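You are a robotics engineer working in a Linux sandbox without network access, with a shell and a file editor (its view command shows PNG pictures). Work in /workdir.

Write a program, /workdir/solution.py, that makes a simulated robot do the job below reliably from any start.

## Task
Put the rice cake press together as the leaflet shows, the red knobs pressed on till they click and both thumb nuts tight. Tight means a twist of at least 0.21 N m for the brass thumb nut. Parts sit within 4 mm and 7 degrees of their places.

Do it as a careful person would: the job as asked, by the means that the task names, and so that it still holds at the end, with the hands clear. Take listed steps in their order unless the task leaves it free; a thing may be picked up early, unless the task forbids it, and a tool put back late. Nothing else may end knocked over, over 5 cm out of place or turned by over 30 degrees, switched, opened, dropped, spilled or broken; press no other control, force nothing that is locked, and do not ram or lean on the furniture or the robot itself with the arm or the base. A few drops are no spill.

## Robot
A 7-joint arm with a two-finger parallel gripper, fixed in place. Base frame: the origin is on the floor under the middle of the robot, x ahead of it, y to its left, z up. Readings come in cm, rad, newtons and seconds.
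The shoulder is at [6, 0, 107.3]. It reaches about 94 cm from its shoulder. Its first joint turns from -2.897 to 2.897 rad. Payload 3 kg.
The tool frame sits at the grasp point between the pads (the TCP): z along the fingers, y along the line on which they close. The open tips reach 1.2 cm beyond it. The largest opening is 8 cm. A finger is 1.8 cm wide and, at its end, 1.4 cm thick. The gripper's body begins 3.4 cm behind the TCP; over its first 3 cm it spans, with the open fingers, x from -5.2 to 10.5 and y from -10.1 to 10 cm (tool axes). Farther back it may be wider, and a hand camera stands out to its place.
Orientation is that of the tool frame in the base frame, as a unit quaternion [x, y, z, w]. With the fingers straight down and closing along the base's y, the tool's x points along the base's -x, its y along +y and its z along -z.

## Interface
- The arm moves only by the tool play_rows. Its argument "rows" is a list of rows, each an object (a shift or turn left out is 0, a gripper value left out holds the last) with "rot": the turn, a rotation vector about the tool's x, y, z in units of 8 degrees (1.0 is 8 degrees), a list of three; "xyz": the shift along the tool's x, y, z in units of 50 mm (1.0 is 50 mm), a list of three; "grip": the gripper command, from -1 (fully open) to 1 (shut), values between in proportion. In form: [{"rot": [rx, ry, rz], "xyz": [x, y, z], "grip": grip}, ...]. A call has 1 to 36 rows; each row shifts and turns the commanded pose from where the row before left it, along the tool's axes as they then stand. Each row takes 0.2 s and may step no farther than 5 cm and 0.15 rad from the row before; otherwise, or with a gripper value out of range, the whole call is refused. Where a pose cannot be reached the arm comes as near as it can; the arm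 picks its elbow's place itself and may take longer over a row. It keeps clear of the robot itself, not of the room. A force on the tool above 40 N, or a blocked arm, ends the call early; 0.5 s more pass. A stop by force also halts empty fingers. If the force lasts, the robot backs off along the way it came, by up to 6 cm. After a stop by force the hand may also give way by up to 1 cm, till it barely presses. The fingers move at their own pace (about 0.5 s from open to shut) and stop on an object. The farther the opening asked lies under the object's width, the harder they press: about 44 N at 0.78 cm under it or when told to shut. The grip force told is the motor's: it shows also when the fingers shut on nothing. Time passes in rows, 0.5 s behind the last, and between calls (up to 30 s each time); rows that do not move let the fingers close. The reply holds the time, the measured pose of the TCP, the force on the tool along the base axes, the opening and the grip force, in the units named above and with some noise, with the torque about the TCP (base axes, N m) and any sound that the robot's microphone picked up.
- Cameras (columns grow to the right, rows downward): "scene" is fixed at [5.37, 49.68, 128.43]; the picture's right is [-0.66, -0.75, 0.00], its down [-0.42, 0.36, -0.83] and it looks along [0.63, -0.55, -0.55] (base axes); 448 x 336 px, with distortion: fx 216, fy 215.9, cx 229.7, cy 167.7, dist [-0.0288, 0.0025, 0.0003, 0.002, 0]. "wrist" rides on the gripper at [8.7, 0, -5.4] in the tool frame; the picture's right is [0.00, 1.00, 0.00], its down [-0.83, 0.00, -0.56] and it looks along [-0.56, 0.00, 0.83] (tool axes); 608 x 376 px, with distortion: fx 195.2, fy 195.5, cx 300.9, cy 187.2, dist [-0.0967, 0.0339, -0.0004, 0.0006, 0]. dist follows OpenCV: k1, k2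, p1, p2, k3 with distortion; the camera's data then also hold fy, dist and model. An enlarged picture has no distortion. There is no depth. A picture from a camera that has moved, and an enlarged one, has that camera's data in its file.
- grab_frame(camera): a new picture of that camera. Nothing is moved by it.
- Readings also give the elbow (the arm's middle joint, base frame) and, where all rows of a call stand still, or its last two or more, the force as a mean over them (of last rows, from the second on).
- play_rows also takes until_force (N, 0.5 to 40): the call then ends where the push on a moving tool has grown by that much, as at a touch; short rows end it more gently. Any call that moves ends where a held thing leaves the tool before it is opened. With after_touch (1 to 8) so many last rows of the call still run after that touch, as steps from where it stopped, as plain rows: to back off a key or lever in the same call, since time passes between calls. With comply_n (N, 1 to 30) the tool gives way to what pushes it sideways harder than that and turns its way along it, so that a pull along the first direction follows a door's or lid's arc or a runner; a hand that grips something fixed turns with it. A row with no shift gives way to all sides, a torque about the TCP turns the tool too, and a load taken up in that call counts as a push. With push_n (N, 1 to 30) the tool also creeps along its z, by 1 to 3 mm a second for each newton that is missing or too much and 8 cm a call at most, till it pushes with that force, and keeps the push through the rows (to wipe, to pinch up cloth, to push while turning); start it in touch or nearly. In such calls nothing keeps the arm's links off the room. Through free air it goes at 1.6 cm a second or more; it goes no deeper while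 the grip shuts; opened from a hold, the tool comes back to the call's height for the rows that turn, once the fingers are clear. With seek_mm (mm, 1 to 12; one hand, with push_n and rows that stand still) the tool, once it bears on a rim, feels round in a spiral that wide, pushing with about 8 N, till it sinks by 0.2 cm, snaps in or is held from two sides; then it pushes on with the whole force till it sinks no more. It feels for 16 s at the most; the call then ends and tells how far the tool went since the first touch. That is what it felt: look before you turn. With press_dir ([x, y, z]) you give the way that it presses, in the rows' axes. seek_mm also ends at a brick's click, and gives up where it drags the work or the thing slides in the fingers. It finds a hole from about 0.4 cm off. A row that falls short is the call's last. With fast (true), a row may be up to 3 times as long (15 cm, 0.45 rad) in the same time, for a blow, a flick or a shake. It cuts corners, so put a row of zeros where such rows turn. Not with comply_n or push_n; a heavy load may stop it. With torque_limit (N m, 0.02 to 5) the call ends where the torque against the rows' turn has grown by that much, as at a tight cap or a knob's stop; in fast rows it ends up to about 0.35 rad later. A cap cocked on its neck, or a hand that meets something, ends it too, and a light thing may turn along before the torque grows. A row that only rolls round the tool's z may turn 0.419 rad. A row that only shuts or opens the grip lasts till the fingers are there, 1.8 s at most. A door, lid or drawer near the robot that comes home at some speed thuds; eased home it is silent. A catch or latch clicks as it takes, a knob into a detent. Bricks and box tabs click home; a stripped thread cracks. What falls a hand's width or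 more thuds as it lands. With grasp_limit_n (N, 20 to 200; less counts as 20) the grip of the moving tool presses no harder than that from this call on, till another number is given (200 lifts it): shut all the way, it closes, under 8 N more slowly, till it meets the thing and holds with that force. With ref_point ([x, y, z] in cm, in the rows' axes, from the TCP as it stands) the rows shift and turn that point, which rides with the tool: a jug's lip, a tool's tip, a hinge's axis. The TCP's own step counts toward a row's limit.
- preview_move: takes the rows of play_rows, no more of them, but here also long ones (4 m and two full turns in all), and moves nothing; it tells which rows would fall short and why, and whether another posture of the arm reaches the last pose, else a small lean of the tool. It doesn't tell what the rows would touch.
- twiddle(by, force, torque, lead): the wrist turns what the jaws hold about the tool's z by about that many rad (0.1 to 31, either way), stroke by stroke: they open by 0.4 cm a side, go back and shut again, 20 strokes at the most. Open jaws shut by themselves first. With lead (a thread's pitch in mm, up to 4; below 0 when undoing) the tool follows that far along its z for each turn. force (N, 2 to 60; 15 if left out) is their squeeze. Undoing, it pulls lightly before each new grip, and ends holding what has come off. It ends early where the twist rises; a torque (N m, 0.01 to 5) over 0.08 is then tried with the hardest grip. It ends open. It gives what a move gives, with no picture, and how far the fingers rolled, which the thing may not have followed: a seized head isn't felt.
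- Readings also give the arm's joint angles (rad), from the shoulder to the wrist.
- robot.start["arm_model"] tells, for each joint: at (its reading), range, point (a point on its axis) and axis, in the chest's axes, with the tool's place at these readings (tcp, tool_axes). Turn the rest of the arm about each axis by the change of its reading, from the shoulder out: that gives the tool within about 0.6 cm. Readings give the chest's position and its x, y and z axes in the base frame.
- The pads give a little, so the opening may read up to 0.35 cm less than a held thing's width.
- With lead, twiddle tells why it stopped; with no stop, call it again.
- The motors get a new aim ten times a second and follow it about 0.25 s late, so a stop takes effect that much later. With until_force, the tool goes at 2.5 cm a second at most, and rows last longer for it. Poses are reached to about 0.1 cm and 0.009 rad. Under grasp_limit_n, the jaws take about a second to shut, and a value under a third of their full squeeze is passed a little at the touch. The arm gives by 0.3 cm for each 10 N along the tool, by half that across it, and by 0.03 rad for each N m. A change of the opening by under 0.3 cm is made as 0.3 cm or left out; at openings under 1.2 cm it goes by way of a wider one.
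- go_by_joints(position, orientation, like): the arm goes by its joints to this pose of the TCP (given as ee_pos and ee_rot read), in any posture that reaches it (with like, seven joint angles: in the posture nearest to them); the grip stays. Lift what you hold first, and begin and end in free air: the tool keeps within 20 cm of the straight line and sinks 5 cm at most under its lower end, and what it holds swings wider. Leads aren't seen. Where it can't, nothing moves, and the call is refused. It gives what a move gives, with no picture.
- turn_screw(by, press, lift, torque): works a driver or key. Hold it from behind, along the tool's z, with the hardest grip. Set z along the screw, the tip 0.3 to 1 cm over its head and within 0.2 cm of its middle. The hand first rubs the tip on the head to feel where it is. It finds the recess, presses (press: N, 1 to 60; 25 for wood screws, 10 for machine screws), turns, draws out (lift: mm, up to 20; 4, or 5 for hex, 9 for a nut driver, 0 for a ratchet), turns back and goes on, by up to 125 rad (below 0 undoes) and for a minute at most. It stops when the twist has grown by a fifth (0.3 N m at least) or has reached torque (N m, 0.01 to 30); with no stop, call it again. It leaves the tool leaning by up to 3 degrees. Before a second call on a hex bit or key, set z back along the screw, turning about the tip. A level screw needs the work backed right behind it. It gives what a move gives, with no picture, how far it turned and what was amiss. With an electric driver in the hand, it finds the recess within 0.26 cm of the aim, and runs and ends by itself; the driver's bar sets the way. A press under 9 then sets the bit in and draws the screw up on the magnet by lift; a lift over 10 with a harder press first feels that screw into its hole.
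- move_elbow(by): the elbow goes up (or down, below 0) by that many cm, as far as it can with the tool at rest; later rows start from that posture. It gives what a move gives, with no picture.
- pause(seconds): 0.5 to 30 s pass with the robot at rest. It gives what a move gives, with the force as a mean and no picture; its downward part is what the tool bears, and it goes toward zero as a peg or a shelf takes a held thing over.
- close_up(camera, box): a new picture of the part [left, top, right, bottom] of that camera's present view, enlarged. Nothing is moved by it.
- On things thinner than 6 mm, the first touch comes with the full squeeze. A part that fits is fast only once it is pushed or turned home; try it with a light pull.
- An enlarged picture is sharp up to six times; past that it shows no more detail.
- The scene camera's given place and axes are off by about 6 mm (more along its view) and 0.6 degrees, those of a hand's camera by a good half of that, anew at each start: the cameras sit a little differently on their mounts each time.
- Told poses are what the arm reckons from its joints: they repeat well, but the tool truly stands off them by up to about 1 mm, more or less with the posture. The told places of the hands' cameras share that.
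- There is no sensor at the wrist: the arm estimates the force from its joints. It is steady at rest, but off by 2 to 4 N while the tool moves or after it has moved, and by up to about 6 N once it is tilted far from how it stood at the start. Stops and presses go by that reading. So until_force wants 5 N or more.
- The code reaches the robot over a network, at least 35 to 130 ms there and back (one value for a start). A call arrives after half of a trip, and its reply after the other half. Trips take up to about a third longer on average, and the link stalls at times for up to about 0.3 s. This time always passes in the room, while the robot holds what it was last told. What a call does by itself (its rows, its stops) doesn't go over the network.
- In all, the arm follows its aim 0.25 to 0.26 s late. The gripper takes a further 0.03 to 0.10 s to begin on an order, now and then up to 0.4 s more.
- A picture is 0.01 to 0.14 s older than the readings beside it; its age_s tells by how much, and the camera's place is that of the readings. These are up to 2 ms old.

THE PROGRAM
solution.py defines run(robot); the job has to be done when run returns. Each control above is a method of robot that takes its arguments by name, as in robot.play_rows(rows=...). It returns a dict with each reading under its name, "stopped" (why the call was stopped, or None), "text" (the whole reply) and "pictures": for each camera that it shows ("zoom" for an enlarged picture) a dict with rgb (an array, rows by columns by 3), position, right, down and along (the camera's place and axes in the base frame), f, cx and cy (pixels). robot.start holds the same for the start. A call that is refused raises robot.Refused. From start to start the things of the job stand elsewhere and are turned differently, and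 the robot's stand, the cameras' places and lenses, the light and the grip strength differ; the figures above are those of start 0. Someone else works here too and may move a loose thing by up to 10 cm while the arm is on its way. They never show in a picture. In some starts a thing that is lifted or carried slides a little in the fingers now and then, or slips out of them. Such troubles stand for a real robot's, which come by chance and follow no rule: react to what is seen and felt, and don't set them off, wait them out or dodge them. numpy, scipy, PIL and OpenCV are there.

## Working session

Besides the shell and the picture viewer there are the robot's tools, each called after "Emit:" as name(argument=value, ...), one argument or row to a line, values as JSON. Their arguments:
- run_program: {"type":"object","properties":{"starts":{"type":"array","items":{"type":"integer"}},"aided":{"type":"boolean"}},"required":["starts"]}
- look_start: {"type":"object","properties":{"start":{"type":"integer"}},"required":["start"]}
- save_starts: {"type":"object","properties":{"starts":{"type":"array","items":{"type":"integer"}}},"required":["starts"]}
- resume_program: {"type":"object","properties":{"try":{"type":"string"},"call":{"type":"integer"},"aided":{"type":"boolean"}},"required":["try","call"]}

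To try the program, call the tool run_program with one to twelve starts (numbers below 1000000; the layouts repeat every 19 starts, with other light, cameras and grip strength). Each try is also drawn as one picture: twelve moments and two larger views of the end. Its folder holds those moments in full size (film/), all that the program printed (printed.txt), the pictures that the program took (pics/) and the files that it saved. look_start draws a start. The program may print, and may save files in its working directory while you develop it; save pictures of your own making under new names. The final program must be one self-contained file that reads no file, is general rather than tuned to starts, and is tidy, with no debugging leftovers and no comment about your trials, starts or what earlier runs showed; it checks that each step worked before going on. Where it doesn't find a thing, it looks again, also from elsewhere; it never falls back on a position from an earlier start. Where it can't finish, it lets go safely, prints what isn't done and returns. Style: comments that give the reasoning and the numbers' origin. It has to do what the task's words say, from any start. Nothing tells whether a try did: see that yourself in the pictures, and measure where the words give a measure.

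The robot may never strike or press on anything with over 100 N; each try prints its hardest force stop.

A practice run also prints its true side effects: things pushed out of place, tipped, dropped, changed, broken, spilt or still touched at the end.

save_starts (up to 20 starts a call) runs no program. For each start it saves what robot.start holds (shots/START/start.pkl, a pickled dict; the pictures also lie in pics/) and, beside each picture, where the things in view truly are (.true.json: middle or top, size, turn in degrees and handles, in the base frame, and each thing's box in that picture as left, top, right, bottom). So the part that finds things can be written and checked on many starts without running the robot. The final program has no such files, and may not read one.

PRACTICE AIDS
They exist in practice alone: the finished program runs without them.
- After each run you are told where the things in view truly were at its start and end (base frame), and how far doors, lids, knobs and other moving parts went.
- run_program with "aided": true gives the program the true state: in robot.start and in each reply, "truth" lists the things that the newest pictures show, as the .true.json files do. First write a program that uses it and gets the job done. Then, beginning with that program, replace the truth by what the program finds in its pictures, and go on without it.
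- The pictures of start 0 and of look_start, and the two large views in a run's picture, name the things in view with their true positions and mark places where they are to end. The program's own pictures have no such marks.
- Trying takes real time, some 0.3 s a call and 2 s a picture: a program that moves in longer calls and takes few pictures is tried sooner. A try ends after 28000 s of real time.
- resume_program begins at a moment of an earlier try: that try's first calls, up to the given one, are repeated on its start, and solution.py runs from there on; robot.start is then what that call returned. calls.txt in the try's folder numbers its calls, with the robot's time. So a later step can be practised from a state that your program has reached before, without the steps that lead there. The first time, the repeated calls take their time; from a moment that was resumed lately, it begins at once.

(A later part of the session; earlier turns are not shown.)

View /workdir/v/m0.png

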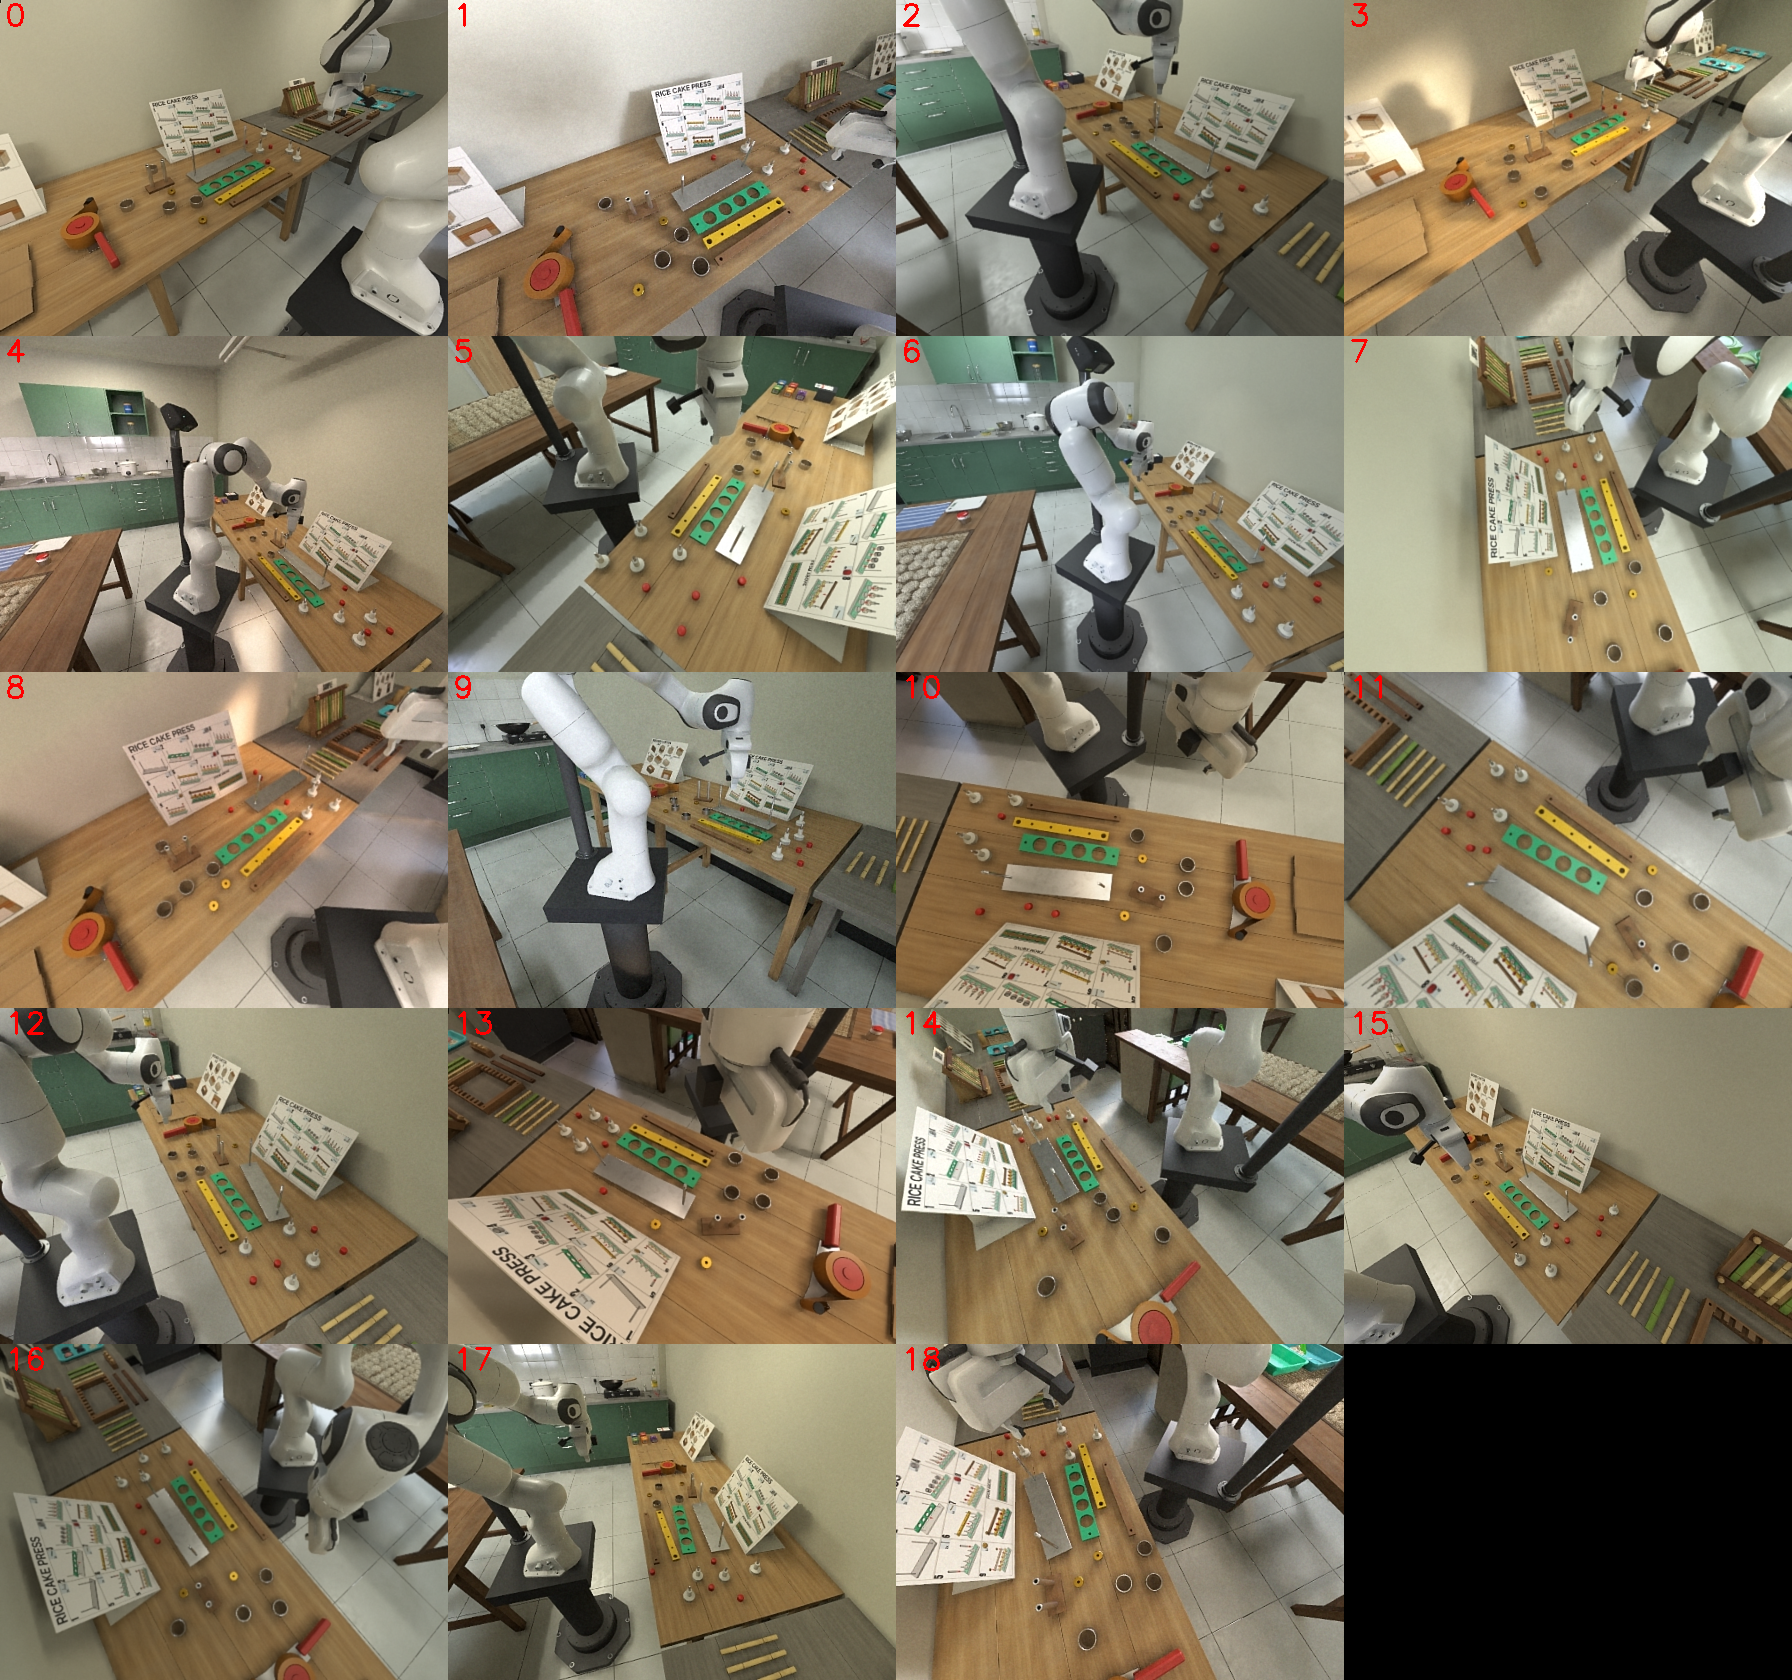

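```bash
cd /workdir; cat > dev/base.py <<'E'
import numpy as np, cv2, pickle, time
from scipy.spatial.transform import Rotation as Rot

def down(yaw_deg, tilt=0.0):
    """tool pointing down; yaw = azimuth of tool -x (the way the camera looks)"""
    return Rot.from_euler('z', yaw_deg, degrees=True) * Rot.from_euler('y', -tilt, degrees=True) * Rot.from_quat([0, 1, 0, 0])

class Arm:
    def __init__(s, robot):
        s.r = robot; s.last = robot.start
        s.p = np.array(s.last['ee_pos'], float); s.R = Rot.from_quat(s.last['ee_rot']); s.g = -1
        s.n = 0
    def rows_to(s, p, R=None, step=4.0, rstep=0.12, grip=None):
        R = s.R if R is None else R
        p = np.array(p, float)
        rv = (s.R.inv() * R).as_rotvec()
        n = max(1, int(np.ceil(max(np.linalg.norm(p - s.p) / step, np.linalg.norm(rv) / rstep))))
        rows = []
        for i in range(n):
            Ri = s.R * Rot.from_rotvec(rv * i / n)
            row = dict(xyz=list(Ri.inv().apply((p - s.p) / n) / 5), rot=list(np.degrees(rv / n) / 8))
            if grip is not None: row['grip'] = grip
            rows.append(row)
        return rows
    def go(s, p, R=None, **k):
        kk = {a: k.pop(a) for a in ('step', 'rstep', 'grip') if a in k}
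        rows = s.rows_to(p, R, **kk)
        for i in range(0, len(rows), 36):
            s.last = s.r.play_rows(rows=rows[i:i + 36], **k)
        s.p = np.array(s.last['ee_pos'], float); s.R = Rot.from_quat(s.last['ee_rot'])
        print('go', np.round(p, 2), '->', s.last['ee_pos'], s.last['ee_rot'], s.last['stopped'], s.last['force'], s.last['joint angles'], s.last['t'])
        return s.last
E
cat dev/base.py > solution.py; cat >> solution.py <<'E'
def run(robot):
    a = Arm(robot)
    print(robot.start['truth'])
    r = a.go([45, -4, 112], down(0))
    print(r['text'], r.keys(), r['pictures'].keys())
    r = a.go([65, -4, 108], down(0, 25))
    r = robot.grab_frame(camera='wrist')
    print(r['text'], r.keys())
    r = robot.close_up(camera='wrist', box=[150, 60, 450, 300])
    print(r['text'], r.keys(), {k: (v if k != 'rgb' else v.shape) for k, v in r['pictures']['zoom'].items()})
    r = robot.close_up(camera='scene', box=[140, 80, 245, 170])
    print(r['text'], r.keys(), {k: (v if k != 'rgb' else v.shape) for k, v in r['pictures']['zoom'].items()})
E
```

```text
(no output)
```

Emit:
run_program(
  starts=[0],
  aided=true,
)

```text
start 0: the program ran to its end; ended at 5 s after 5 calls; force stops 0; side effects: none; picture: runs/003_start0/film.png
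truly, at the start (base frame, cm): press base middle [74.3, -4.4, 81.1], turned -88.0 degrees; green mould plate middle [63.3, -2.3, 73.5], turned 90.0 degrees; yellow press bar middle [55.6, -3.2, 73.6], turned -87.0 degrees; wooden top bar middle [49.5, -6.3, 73.6], turned -93.0 degrees; steel mould ring middle [59.6, 19.5, 74.2], turned 40.0 degrees; white tamper middle [61.1, -39.2, 76.7], turned -6.0 degrees; steel mould ring middle [63.3, 28.6, 74.2], turned -111.0 degrees; white tamper middle [71.8, -28.2, 76.7], turned 154.0 degrees; steel mould ring middle [91.1, 22.9, 74.2], turned -116.0 degrees; white tamper middle [84.1, -45.0, 76.7], turned 47.0 degrees; steel mould ring middle [74.4, 40.1, 74.2], turned -28.0 degrees; white tamper middle [54.1, -35.7, 76.7], turned 32.0 degrees; guide tube middle [78.9, 28.2, 79.4], turned -93.0 degrees; guide tube middle [78.6, 22.2, 79.4], turned -93.0 degrees; red knob middle [83.9, -29.5, 73.9], turned -8.0 degrees; red knob middle [61.4, -22.4, 73.9], turned -23.0 degrees
truly, at the end (base frame, cm): press base middle [74.3, -4.4, 81.1], turned -88.0 degrees; green mould plate middle [63.3, -2.3, 73.5], turned 90.0 degrees; yellow press bar middle [55.6, -3.2, 73.6], turned -87.0 degrees; wooden top bar middle [49.5, -6.3, 73.6], turned -93.0 degrees; steel mould ring middle [59.6, 19.5, 74.2], turned 40.0 degrees; white tamper middle [61.1, -39.2, 76.7], turned -6.0 degrees; steel mould ring middle [63.3, 28.6, 74.2], turned -111.0 degrees; white tamper middle [71.8, -28.2, 76.7], turned 154.0 degrees; steel mould ring middle [91.1, 22.9, 74.2], turned -116.0 degrees; white tamper middle [84.1, -45.0, 76.7], turned 47.0 degrees; steel mould ring middle [74.4, 40.1, 74.2], turned -28.0 degrees; white tamper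 middle [54.1, -35.7, 76.7], turned 32.0 degrees; guide tube middle [78.9, 28.2, 79.4], turned -93.0 degrees; guide tube middle [78.6, 22.2, 79.4], turned -93.0 degrees; red knob middle [83.9, -29.5, 73.9], turned -8.0 degrees; red knob middle [61.4, -22.4, 73.9], turned -23.0 degrees
 75.4]}, {'name': 'white tamper', 'centre': [54.1, -35.7, 76.7], 'size': [4.2, 4.2, 7.4], 'yaw': 32.0, 'tilt': 0, 'foot_top_z': [73.0, 80.4]}, {'name': 'guide tube', 'centre': [78.9, 28.2, 79.4], 'size': [1.6, 1.6, 10.5], 'yaw': -93.0, 'tilt': 0, 'foot_top_z': [74.2, 84.7]}, {'name': 'guide tube', 'centre': [78.6, 22.2, 79.4], 'size': [1.6, 1.6, 10.5], 'yaw': -93.0, 'tilt': 0, 'foot_top_z': [74.2, 84.7]}, {'name': 'red knob', 'centre': [83.9, -29.5, 73.9], 'size': [2.2, 2.2, 1.9], 'yaw': -8.0, 'tilt': 0, 'foot_top_z': [73.0, 74.9]}, {'name': 'red knob', 'centre': [61.4, -22.4, 73.9], 'size': [2.2, 2.2, 1.9], 'yaw': -23.0, 'tilt': 0, 'foot_top_z': [73.0, 74.9]}]
go [ 45  -4 112] -> [44.89, -3.92, 112.09] [0.0, 1.0, -0.001, 0.0] None [-1.3, -1.0, 0.5] [-0.468, -0.55, 0.318, 2.454, 0.173, 1.218, -0.255] 2.4
t: 2.4
ee_pos: [44.89, -3.92, 112.09]
ee_rot: [0.0, 1.0, -0.001, 0.0]
force: [-1.3, -1.0, 0.5]
moment: [0.34, -0.07, 0.07]
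grip_width: 8.0
finger_force: 0.0
joint angles: [-0.468, -0.55, 0.318, 2.454, 0.173, 1.218, -0.255]
elbow: [-1.59, 6.69, 138.31]
joints allow a turn about the tool's z of: [3.142, -4.538]
chest position: [-0.0, 0.02, 107.29]
chest axes: [[1.0, 0.0001, 0.0], [-0.0001, 1.0, 0.0], [0.0, 0.0, 1.0]] dict_keys(['stopped', 'text', 't', 'ee_pos', 'ee_rot', 'force', 'moment', 'grip_width', 'finger_force', 'joint angles', 'elbow', "joints allow a turn about the tool's z of", 'chest position', 'chest axes', 'truth', 'pictures']) dict_keys([])
go [ 65  -4 108] -> [65.06, -4.0, 107.99] [0.001, 0.977, 0.001, 0.213] None [-0.6, 0.5, -1.4] [-0.469, -0.051, 0.398, 2.25, 0.105, 0.511, -0.147] 4.2
taken dict_keys(['stopped', 'text', 'taken', 'truth', 'pictures'])
1.47 times; it has an f, cx and cy of its own dict_keys(['stopped', 'text', '1.47 times; it has an f, cx and cy of its own', 'truth', 'pictures']) {'position': array([ 55.03,  -4.12, 109.2 ]), 'right': array([4.0e-04, 1.0e+00, 4.2e-03]), 'down': array([ 0.5155, -0.0038,  0.8568]), 'along': array([ 0.8568,  0.0018, -0.5155]), 'f': 287.0, 'cx': 305.8, 'cy': 199.9, 'age_s': 0.045, 'rgb': (378, 608, 3)}
3.65 times; it has an f, cx and cy of its own dict_keys(['stopped', 'text', '3.65 times; it has an f, cx and cy of its own', 'truth', 'pictures']) {'position': array([  5.37,  49.68, 128.43]), 'right': array([-0.6569, -0.754 ,  0.    ]), 'down': array([-0.4159,  0.3623, -0.8341]), 'along': array([ 0.6289, -0.548 , -0.5516]), 'f': 788.5, 'cx': 362.0, 'cy': 324.1, 'age_s': 0.023, 'rgb': (333, 448, 3)}
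```

```bash
cd /workdir; ls -R runs/003_start0; cat runs/003_start0/calls.txt; cat runs/003_start0/pics/*zoom*.json
```

```text
runs/003_start0:
calls.txt
film
film.png
pics
printed.txt
solution.py

runs/003_start0/film:
00_0s.png
01_0s.png
02_0s.png
03_0s.png
04_0s.png
05_0s.png
06_5s.png
07_5s.png
08_5s.png
09_5s.png
10_5s.png
11_5s.png

runs/003_start0/pics:
000_scene.json
000_scene.png
000_wrist.json
000_wrist.png
003_wrist.json
003_wrist.png
004_zoom.json
004_zoom.png
005_zoom.json
005_zoom.png
1 2.4 s play_rows
2 4.2 s play_rows
3 4.4 s grab_frame
4 4.5 s close_up
5 4.7 s close_up
{"position": [55.03, -4.12, 109.2], "right": [0.0004, 1.0, 0.0042], "down": [0.5155, -0.0038, 0.8568], "along": [0.8568, 0.0018, -0.5155], "f": 287.0, "cx": 305.8, "cy": 199.9, "age_s": 0.045}{"position": [5.37, 49.68, 128.43], "right": [-0.6569, -0.754, 0.0], "down": [-0.4159, 0.3623, -0.8341], "along": [0.6289, -0.548, -0.5516], "f": 788.5, "cx": 362.0, "cy": 324.1, "age_s": 0.023}
```

View /workdir/runs/003_start0/film.png

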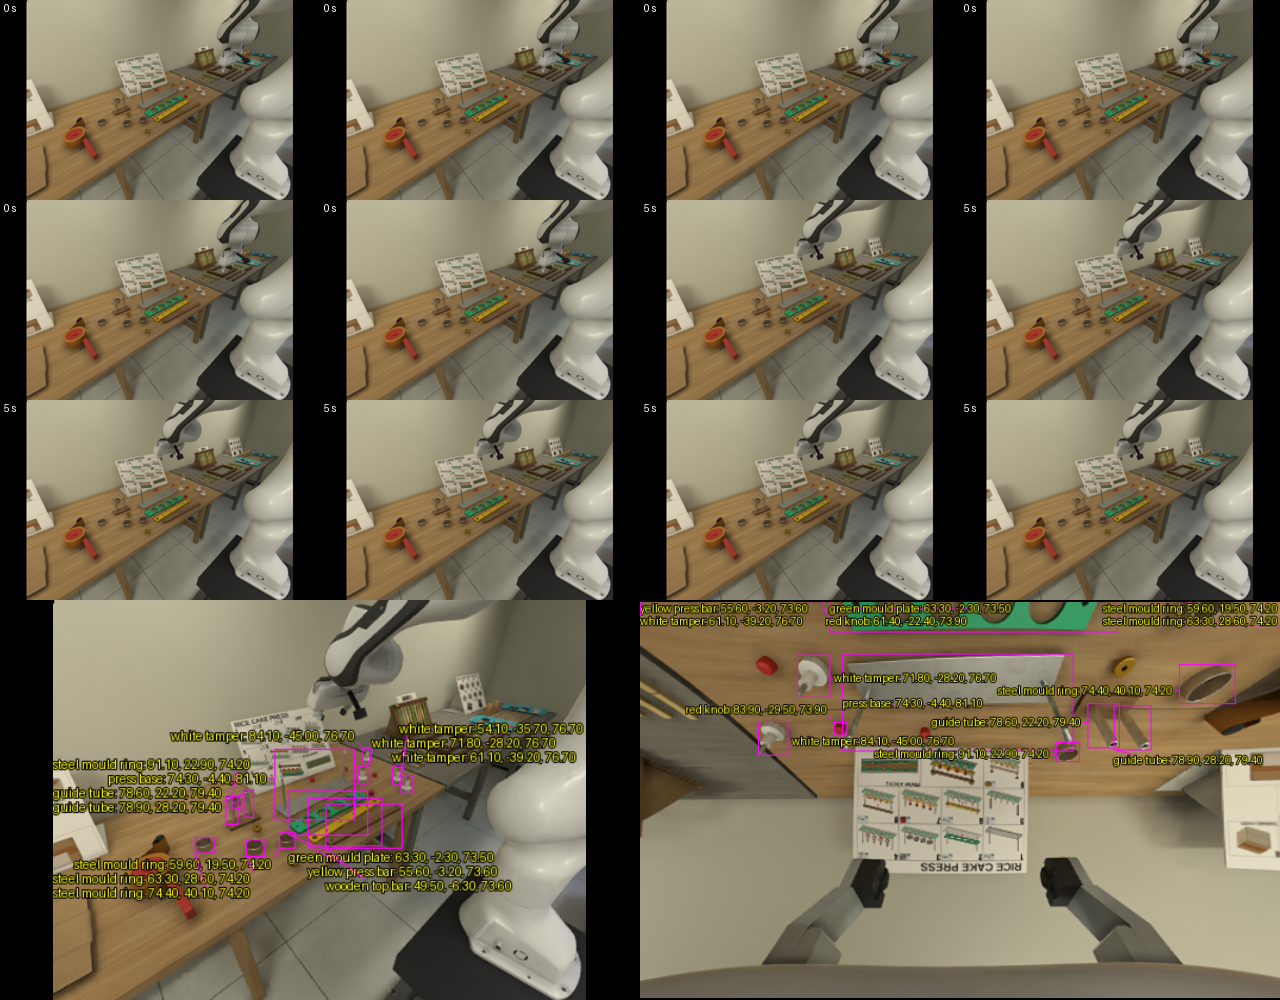

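```bash
cd /workdir; cat dev/base.py > solution.py; cat >> solution.py <<'E'
def run(robot):
    a = Arm(robot)
    r = a.go([45, -4, 112], down(0))
    r = a.go([65, -4, 108], down(0, 25))
    for box in ([198,140,298,202],[278,140,378,202],[198,198,298,260],[278,198,378,260], [195,140,385,260]):
        r = robot.close_up(camera='wrist', box=box)
    r = a.go([76, -6, 102], down(0, 25))
    r = robot.grab_frame(camera='wrist')
E
```

```text
(no output)
```

Emit:
run_program(
  starts=[0],
)

```text
start 0: the program ran to its end; ended at 8 s after 9 calls; force stops 0; side effects: none; picture: runs/004_start0/film.png
truly, at the start (base frame, cm): press base middle [74.3, -4.4, 81.1], turned -88.0 degrees; green mould plate middle [63.3, -2.3, 73.5], turned 90.0 degrees; yellow press bar middle [55.6, -3.2, 73.6], turned -87.0 degrees; wooden top bar middle [49.5, -6.3, 73.6], turned -93.0 degrees; steel mould ring middle [59.6, 19.5, 74.2], turned 40.0 degrees; white tamper middle [61.1, -39.2, 76.7], turned -6.0 degrees; steel mould ring middle [63.3, 28.6, 74.2], turned -111.0 degrees; white tamper middle [71.8, -28.2, 76.7], turned 154.0 degrees; steel mould ring middle [91.1, 22.9, 74.2], turned -116.0 degrees; white tamper middle [84.1, -45.0, 76.7], turned 47.0 degrees; steel mould ring middle [74.4, 40.1, 74.2], turned -28.0 degrees; white tamper middle [54.1, -35.7, 76.7], turned 32.0 degrees; guide tube middle [78.9, 28.2, 79.4], turned -93.0 degrees; guide tube middle [78.6, 22.2, 79.4], turned -93.0 degrees; red knob middle [83.9, -29.5, 73.9], turned -8.0 degrees; red knob middle [61.4, -22.4, 73.9], turned -23.0 degrees
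truly, at the end (base frame, cm): press base middle [74.3, -4.4, 81.1], turned -88.0 degrees; green mould plate middle [63.3, -2.3, 73.5], turned 90.0 degrees; yellow press bar middle [55.6, -3.2, 73.6], turned -87.0 degrees; wooden top bar middle [49.5, -6.3, 73.6], turned -93.0 degrees; steel mould ring middle [59.6, 19.5, 74.2], turned 40.0 degrees; white tamper middle [61.1, -39.2, 76.7], turned -6.0 degrees; steel mould ring middle [63.3, 28.6, 74.2], turned -111.0 degrees; white tamper middle [71.8, -28.2, 76.7], turned 154.0 degrees; steel mould ring middle [91.1, 22.9, 74.2], turned -116.0 degrees; white tamper middle [84.1, -45.0, 76.7], turned 47.0 degrees; steel mould ring middle [74.4, 40.1, 74.2], turned -28.0 degrees; white tamper middle [54.1, -35.7, 76.7], turned 32.0 degrees; guide tube middle [78.9, 28.2, 79.4], turned -93.0 degrees; guide tube middle [78.6, 22.2, 79.4], turned -93.0 degrees; red knob middle [83.9, -29.5, 73.9], turned -8.0 degrees; red knob middle [70.8, -35.5, 73.9], turned 17.0 degrees
go [ 45  -4 112] -> [44.97, -4.11, 112.03] [0.0, 1.0, 0.0, 0.0] None [-1.6, 0.9, -0.6] [-0.471, -0.545, 0.316, 2.452, 0.173, 1.216, -0.258] 2.9
go [ 65  -4 108] -> [65.03, -3.87, 107.99] [0.002, 0.976, 0.002, 0.216] None [-0.7, 0.4, -1.0] [-0.469, -0.054, 0.401, 2.257, 0.106, 0.503, -0.143] 5.5
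go [ 76  -6 102] -> [76.0, -5.99, 102.02] [-0.003, 0.976, -0.001, 0.216] None [-0.9, 2.2, -1.3] [-0.443, 0.363, 0.375, 1.895, -0.176, 0.476, 0.012] 7.8
```

```bash
cd /workdir; ls runs/004_start0/pics; python3 -c "
from PIL import Image
import numpy as np
p='runs/004_start0/pics/'
a=[np.array(Image.open(p+f'00{i}_zoom.png'))[:374,:604] for i in (3,4,5,6)]
print([x.shape for x in a])
m=np.vstack([np.hstack(a[:2]),np.hstack(a[2:])])[::-1,::-1]
Image.fromarray(m).resize((1812,1122),Image.LANCZOS).save('v/leaf.png')
"
```

```text
000_scene.json
000_scene.png
000_wrist.json
000_wrist.png
004_zoom.json
004_zoom.png
005_zoom.json
005_zoom.png
006_zoom.json
006_zoom.png
007_zoom.json
007_zoom.png
008_zoom.json
008_zoom.png
010_wrist.json
010_wrist.pngTraceback (most recent call last):
  File "<string>", line 5, in <module>
    a=[np.array(Image.open(p+f'00{i}_zoom.png'))[:374,:604] for i in (3,4,5,6)]
                ~~~~~~~~~~^^^^^^^^^^^^^^^^^^^^^
    fp = builtins.open(filename, "rb")
FileNotFoundError: [Errno 2] No such file or directory: 'runs/004_start0/pics/003_zoom.png'
```

View /workdir/v/leaf.png

```text
The path /workdir/v/leaf.png does not exist. Please provide a valid path.
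```

```bash
cd /workdir; cat runs/004_start0/calls.txt; python3 -c "
from PIL import Image
import numpy as np
p='runs/004_start0/pics/'
a=[np.array(Image.open(p+f'00{i}_zoom.png'))[:374,:604] for i in (4,5,6,7)]
print([x.shape for x in a])
m=np.vstack([np.hstack(a[:2]),np.hstack(a[2:])])[::-1,::-1]
Image.fromarray(m).resize((1812,1122),Image.LANCZOS).save('v/leaf.png')
"
```

```text
1 2.9 s play_rows
2 5.5 s play_rows
3 5.7 s close_up
4 5.9 s close_up
5 6.0 s close_up
6 6.2 s close_up
7 6.3 s close_up
8 7.8 s play_rows
9 7.9 s grab_frame
[(374, 604, 3), (374, 604, 3), (374, 604, 3), (374, 604, 3)]
```

View /workdir/v/leaf.png

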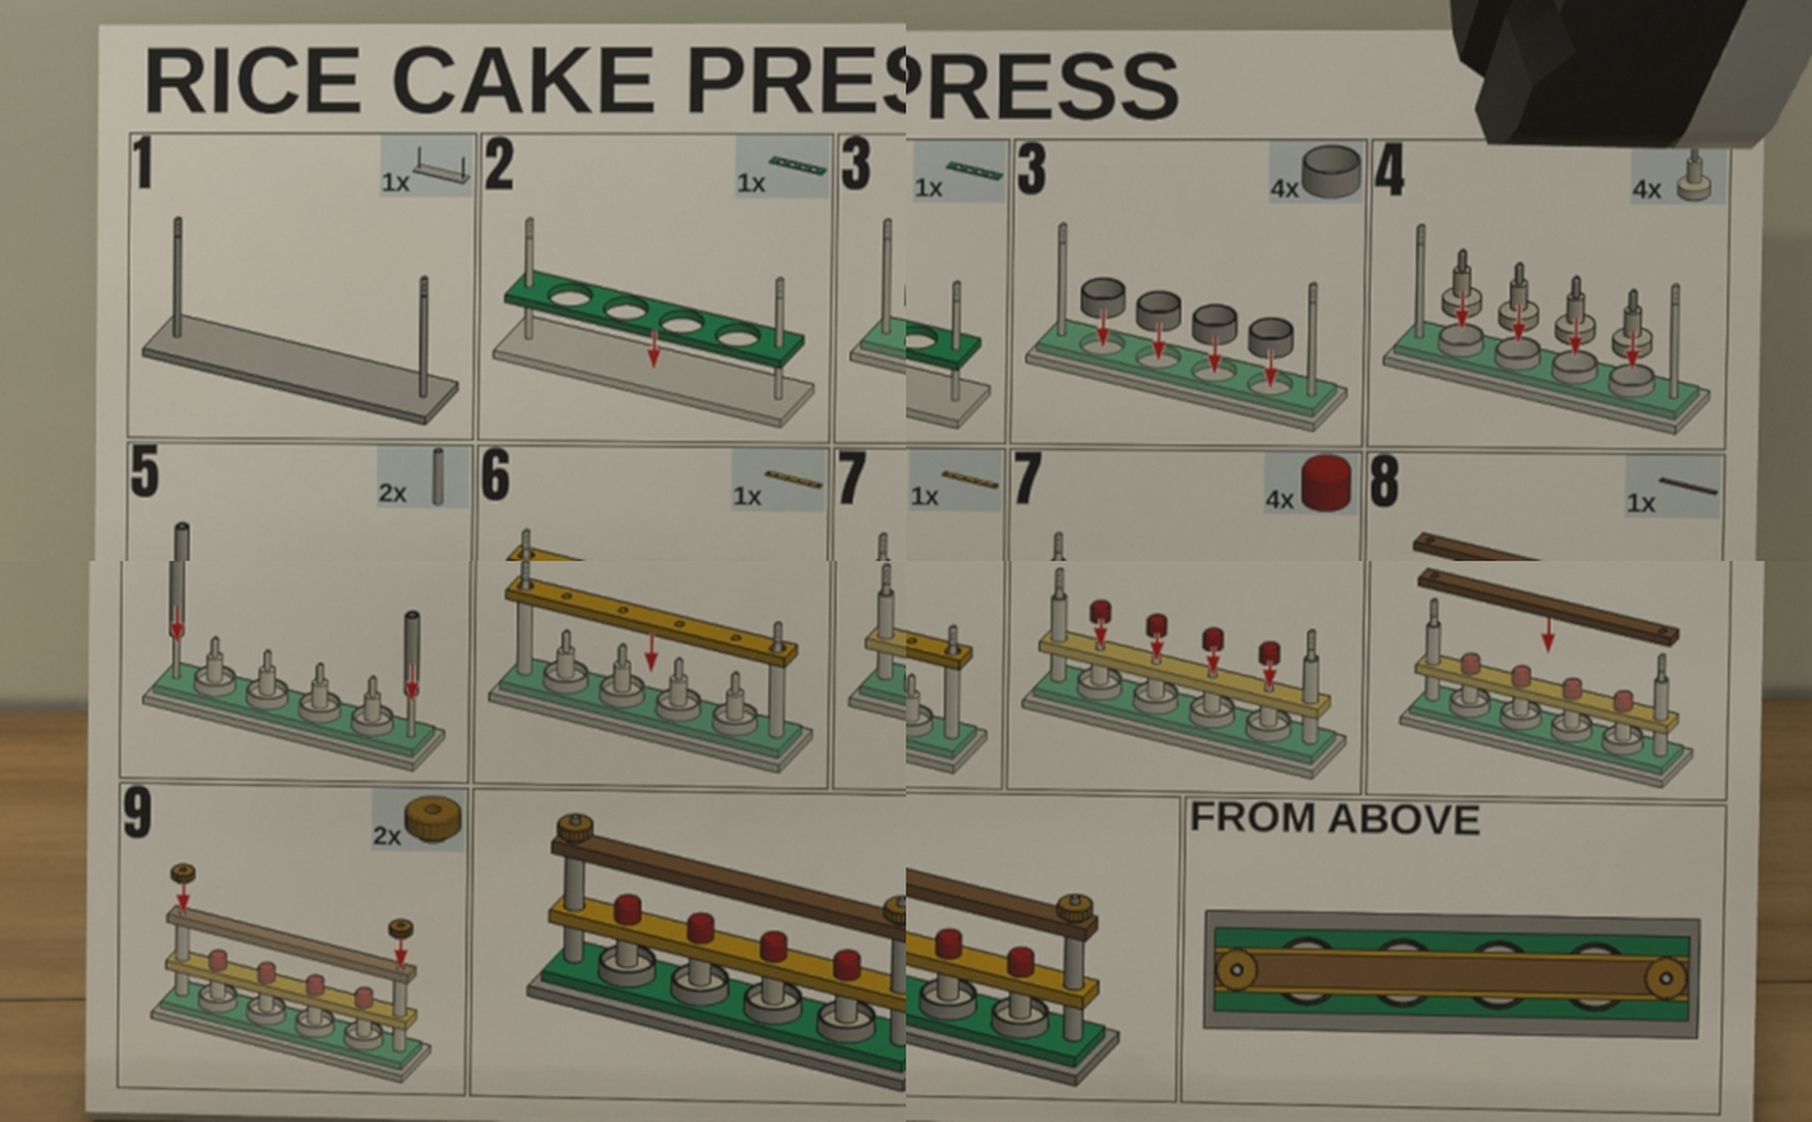

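```bash
cd /workdir; cat >> dev/base.py <<'E'

def project(pic, P):
    d = np.atleast_2d(P) - pic['position']
    x = d @ pic['right'] / (d @ pic['along']); y = d @ pic['down'] / (d @ pic['along'])
    if 'dist' in pic:
        k1, k2, p1, p2, k3 = pic['dist']; r2 = x * x + y * y; k = 1 + k1 * r2 + k2 * r2 * r2
        x, y = x * k + 2 * p1 * x * y + p2 * (r2 + 2 * x * x), y * k + p1 * (r2 + 2 * y * y) + 2 * p2 * x * y
    return np.stack([pic['cx'] + pic['f'] * x, pic['cy'] + pic.get('fy', pic['f']) * y], -1)

def wrist_now(a):
    w = dict(a.r.start['pictures']['wrist']); R0 = Rot.from_quat(a.r.start['ee_rot']); D = a.R * R0.inv()
    w['position'] = a.p + D.apply(w['position'] - a.r.start['ee_pos'])
    for k in ('right', 'down', 'along'): w[k] = D.apply(w[k])
    return w

def zoom_at(a, P, z=6, camera='wrist'):
    pic = wrist_now(a) if camera == 'wrist' else a.r.start['pictures']['scene']
    H, W = pic['rgb'].shape[:2]
    u, v = project(pic, np.array(P, float))[0]
    w, h = W / z / 2, H / z / 2
    u = min(max(u, w), W - w); v = min(max(v, h), H - h)
    return a.r.close_up(camera=camera, box=[float(u - w), float(v - h), float(u + w), float(v + h)])['pictures']['zoom']
E
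cat dev/base.py > solution.py; cat >> solution.py <<'E'
def run(robot):
    a = Arm(robot)
    def look(P, yaw, dist=(2,10), z=3, tilt=0):
        R = down(yaw, tilt)
        p = np.array(P) + Rot.from_euler('z', yaw, degrees=True).apply([-dist[0], 0, dist[1]])
        a.go([a.p[0], a.p[1], 100]); a.go([p[0], p[1], 100], R); a.go(p, R)
        robot.grab_frame(camera='wrist')
        zoom_at(a, P, z)
    look([54.1,-35.7,76.7], 0, (4,7), 2.2)
    look([61.4,-22.4,73.9], 0, (-1,9), 6)
    look([78.7,25.2,79.4], 0, (6,9), 2)
    look([59.6,19.5,74.2], 0, (0,7), 3.5)
    a.go([a.p[0], a.p[1], 100])
    a.go([62,-3,100])
    robot.grab_frame(camera='wrist')
    for P in ([55,-15,74],[55,-3,74],[55,10,74]):
        zoom_at(a, P, 3)
    a.go([62,-3,95])
    for P in ([74,-19.7,87],[74,11,87],[74,11,75]):
        zoom_at(a, P, 5)
    a.go([45,30,105])
    for yaw in (-27, 63):
        a.go([45,30,105], down(yaw))
        zoom_at(a, [45,30,115], 3, 'scene')
E
```

```text
(no output)
```

Emit:
run_program(
  starts=[0],
)

```text
start 0: the program ran to its end; ended at 38 s after 35 calls; force stops 0; side effects: none; picture: runs/005_start0/film.png
truly, at the start (base frame, cm): press base middle [74.3, -4.4, 81.1], turned -88.0 degrees; green mould plate middle [63.3, -2.3, 73.5], turned 90.0 degrees; yellow press bar middle [55.6, -3.2, 73.6], turned -87.0 degrees; wooden top bar middle [49.5, -6.3, 73.6], turned -93.0 degrees; steel mould ring middle [59.6, 19.5, 74.2], turned 40.0 degrees; white tamper middle [61.1, -39.2, 76.7], turned -6.0 degrees; steel mould ring middle [63.3, 28.6, 74.2], turned -111.0 degrees; white tamper middle [71.8, -28.2, 76.7], turned 154.0 degrees; steel mould ring middle [91.1, 22.9, 74.2], turned -116.0 degrees; white tamper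 middle [84.1, -45.0, 76.7], turned 47.0 degrees; steel mould ring middle [74.4, 40.1, 74.2], turned -28.0 degrees; white tamper middle [54.1, -35.7, 76.7], turned 32.0 degrees; guide tube middle [78.9, 28.2, 79.4], turned -93.0 degrees; guide tube middle [78.6, 22.2, 79.4], turned -93.0 degrees; red knob middle [83.9, -29.5, 73.9], turned -8.0 degrees; red knob middle [61.4, -22.4, 73.9], turned -23.0 degrees
truly, at the end (base frame, cm): press base middle [74.3, -4.4, 81.1], turned -88.0 degrees; green mould plate middle [63.3, -2.3, 73.5], turned 90.0 degrees; yellow press bar middle [55.6, -3.2, 73.6], turned -87.0 degrees; wooden top bar middle [49.5, -6.3, 73.6], turned -93.0 degrees; steel mould ring middle [59.6, 19.5, 74.2], turned 40.0 degrees; white tamper middle [61.1, -39.2, 76.7], turned -6.0 degrees; steel mould ring middle [63.3, 28.6, 74.2], turned -111.0 degrees; white tamper middle [71.8, -28.2, 76.7], turned 154.0 degrees; steel mould ring middle [91.1, 22.9, 74.2], turned -116.0 degrees; white tamper middle [84.1, -45.0, 76.7], turned 47.0 degrees; steel mould ring middle [74.4, 40.1, 74.2], turned -28.0 degrees; white tamper middle [54.1, -35.7, 76.7], turned 32.0 degrees; guide tube middle [78.9, 28.2, 79.4], turned -93.0 degrees; guide tube middle [78.6, 22.2, 79.4], turned -93.0 degrees; red knob middle [83.9, -29.5, 73.9], turned -8.0 degrees; red knob middle [85.8, -11.1, 73.9], turned 43.0 degrees
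100. ] -> [50.07, -35.71, 100.08] [0.0, 1.0, 0.0, 0.0] None [-1.4, 1.0, 0.7] [-0.674, 0.133, -0.007, 2.089, 0.002, 0.918, -0.682] 3.0
go [ 50.1 -35.7  83.7] -> [50.14, -35.74, 83.55] [0.0, 1.0, 0.0, 0.0] None [-2.0, 0.8, 0.8] [-0.665, 0.433, -0.016, 2.154, 0.012, 0.557, -0.689] 5.4
go [ 50.14 -35.74 100.  ] -> [50.07, -35.67, 100.08] [0.0, 1.0, 0.0, 0.0] None [-0.2, 0.6, -2.6] [-0.653, 0.134, -0.03, 2.089, 0.005, 0.92, -0.684] 7.5
go [ 62.4 -22.4 100. ] -> [62.49, -22.49, 99.9] [0.0, 1.0, -0.001, -0.001] None [-0.5, 0.2, 0.6] [-0.456, 0.251, 0.084, 1.93, -0.028, 0.962, -0.358] 9.1
go [ 62.4 -22.4  82.9] -> [62.39, -22.32, 82.9] [0.0, 1.0, 0.0, 0.0] None [-1.0, -1.5, 0.5] [-0.476, 0.532, 0.099, 2.0, -0.087, 0.613, -0.319] 10.9
go [ 62.39 -22.32 100.  ] -> [62.35, -22.38, 100.02] [0.0, 1.0, 0.0, 0.0] None [-1.5, -0.7, -0.2] [-0.487, 0.244, 0.115, 1.939, -0.033, 0.96, -0.356] 12.9
go [ 72.7  25.2 100. ] -> [72.77, 25.16, 100.16] [0.001, 1.0, -0.001, 0.0] None [-0.5, -0.5, 0.5] [0.11, 0.604, 0.332, 1.414, -0.206, 1.159, 0.473] 16.1
go [72.7 25.2 88.4] -> [72.78, 25.33, 88.4] [0.0, 1.0, 0.0, 0.0] None [0.2, 1.0, 1.5] [0.131, 0.742, 0.291, 1.496, -0.243, 0.939, 0.494] 17.4
go [ 72.78  25.33 100.  ] -> [72.74, 25.16, 100.03] [0.0, 1.0, 0.0, 0.0] None [-0.2, 0.8, -1.1] [0.122, 0.599, 0.314, 1.421, -0.192, 1.15, 0.463] 19.0
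go [ 59.6  19.5 100. ] -> [59.62, 19.43, 99.9] [0.0, 1.0, 0.001, 0.001] None [0.8, -0.2, -0.7] [0.012, 0.152, 0.346, 2.08, -0.065, 0.916, 0.393] 20.7
go [59.6 19.5 81.2] -> [59.6, 19.61, 81.22] [0.0, 1.0, 0.0, 0.0] None [-0.6, 0.1, 1.2] [0.051, 0.513, 0.286, 2.129, -0.276, 0.532, 0.541] 22.4
go [ 59.6   19.61 100.  ] -> [59.51, 19.59, 100.05] [0.0, 1.0, 0.0, 0.0] None [0.7, 0.8, -0.5] [-0.019, 0.152, 0.38, 2.079, -0.07, 0.922, 0.4] 24.5
go [ 62  -3 100] -> [62.16, -2.85, 99.88] [0.0, 1.0, 0.0, 0.0] None [-0.4, 1.7, 0.3] [-0.237, 0.126, 0.192, 2.11, -0.03, 0.909, -0.03] 27.1
go [62 -3 95] -> [62.01, -3.14, 95.02] [0.0, 1.0, 0.0, 0.0] None [-0.5, 2.1, 0.3] [-0.236, 0.195, 0.182, 2.155, -0.049, 0.796, -0.023] 29.5
go [ 45  30 105] -> [44.97, 29.98, 105.05] [0.0, 1.0, -0.002, 0.001] None [0.0, 0.6, -0.4] [0.119, -0.166, 0.524, 2.288, 0.094, 1.0, 0.585] 32.6
go [ 45  30 105] -> [44.95, 29.94, 105.09] [0.234, 0.972, 0.002, -0.002] None [0.2, -0.9, 0.6] [0.082, -0.171, 0.555, 2.29, 0.113, 1.0, 1.04] 34.0
go [ 45  30 105] -> [45.05, 30.04, 104.92] [-0.525, 0.851, 0.0, 0.001] None [-0.9, 0.4, 0.2] [0.218, -0.154, 0.426, 2.288, 0.077, 0.991, -0.506] 37.7
```

```bash
cd /workdir; ls runs/005_start0/pics | grep png | tr '\n' ' '; cat > dev/mont.py <<'E'
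import sys, numpy as np, cv2
def mont(files, out, cols=3, w=608, h=376, flip=False):
    ims=[]
    for f in files:
        a=cv2.imread(f) if isinstance(f,str) else f
        if flip: a=a[::-1,::-1]
        s=min(w/a.shape[1],h/a.shape[0]); a=cv2.resize(a,None,fx=s,fy=s,interpolation=cv2.INTER_AREA if s<1 else cv2.INTER_CUBIC)
        c=np.zeros((h,w,3),np.uint8); c[:a.shape[0],:a.shape[1]]=a[:h,:w]
        if isinstance(f,str): cv2.putText(c,f.split('/')[-1][:-4][:30],(3,14),0,.45,(0,255,255),1)
        ims.append(c)
    while len(ims)%cols: ims.append(ims[0]*0)
    cv2.imwrite(out,np.vstack([np.hstack(ims[i:i+cols]) for i in range(0,len(ims),cols)]))
if __name__=='__main__':
    cols=int(sys.argv[2]); sc=float(sys.argv[3]); mont(sys.argv[4:],sys.argv[1],cols,int(608*sc),int(376*sc))
E
python3 dev/mont.py v/a.png 3 1 runs/005_start0/pics/*zoom.png
```

```text
000_scene.png 000_wrist.png 005_wrist.png 006_zoom.png 011_wrist.png 012_zoom.png 017_wrist.png 018_zoom.png 023_wrist.png 024_zoom.png 027_wrist.png 028_zoom.png 030_zoom.png 031_zoom.png 033_zoom.png 034_zoom.png 035_zoom.png 039_zoom.png 042_zoom.png 
```

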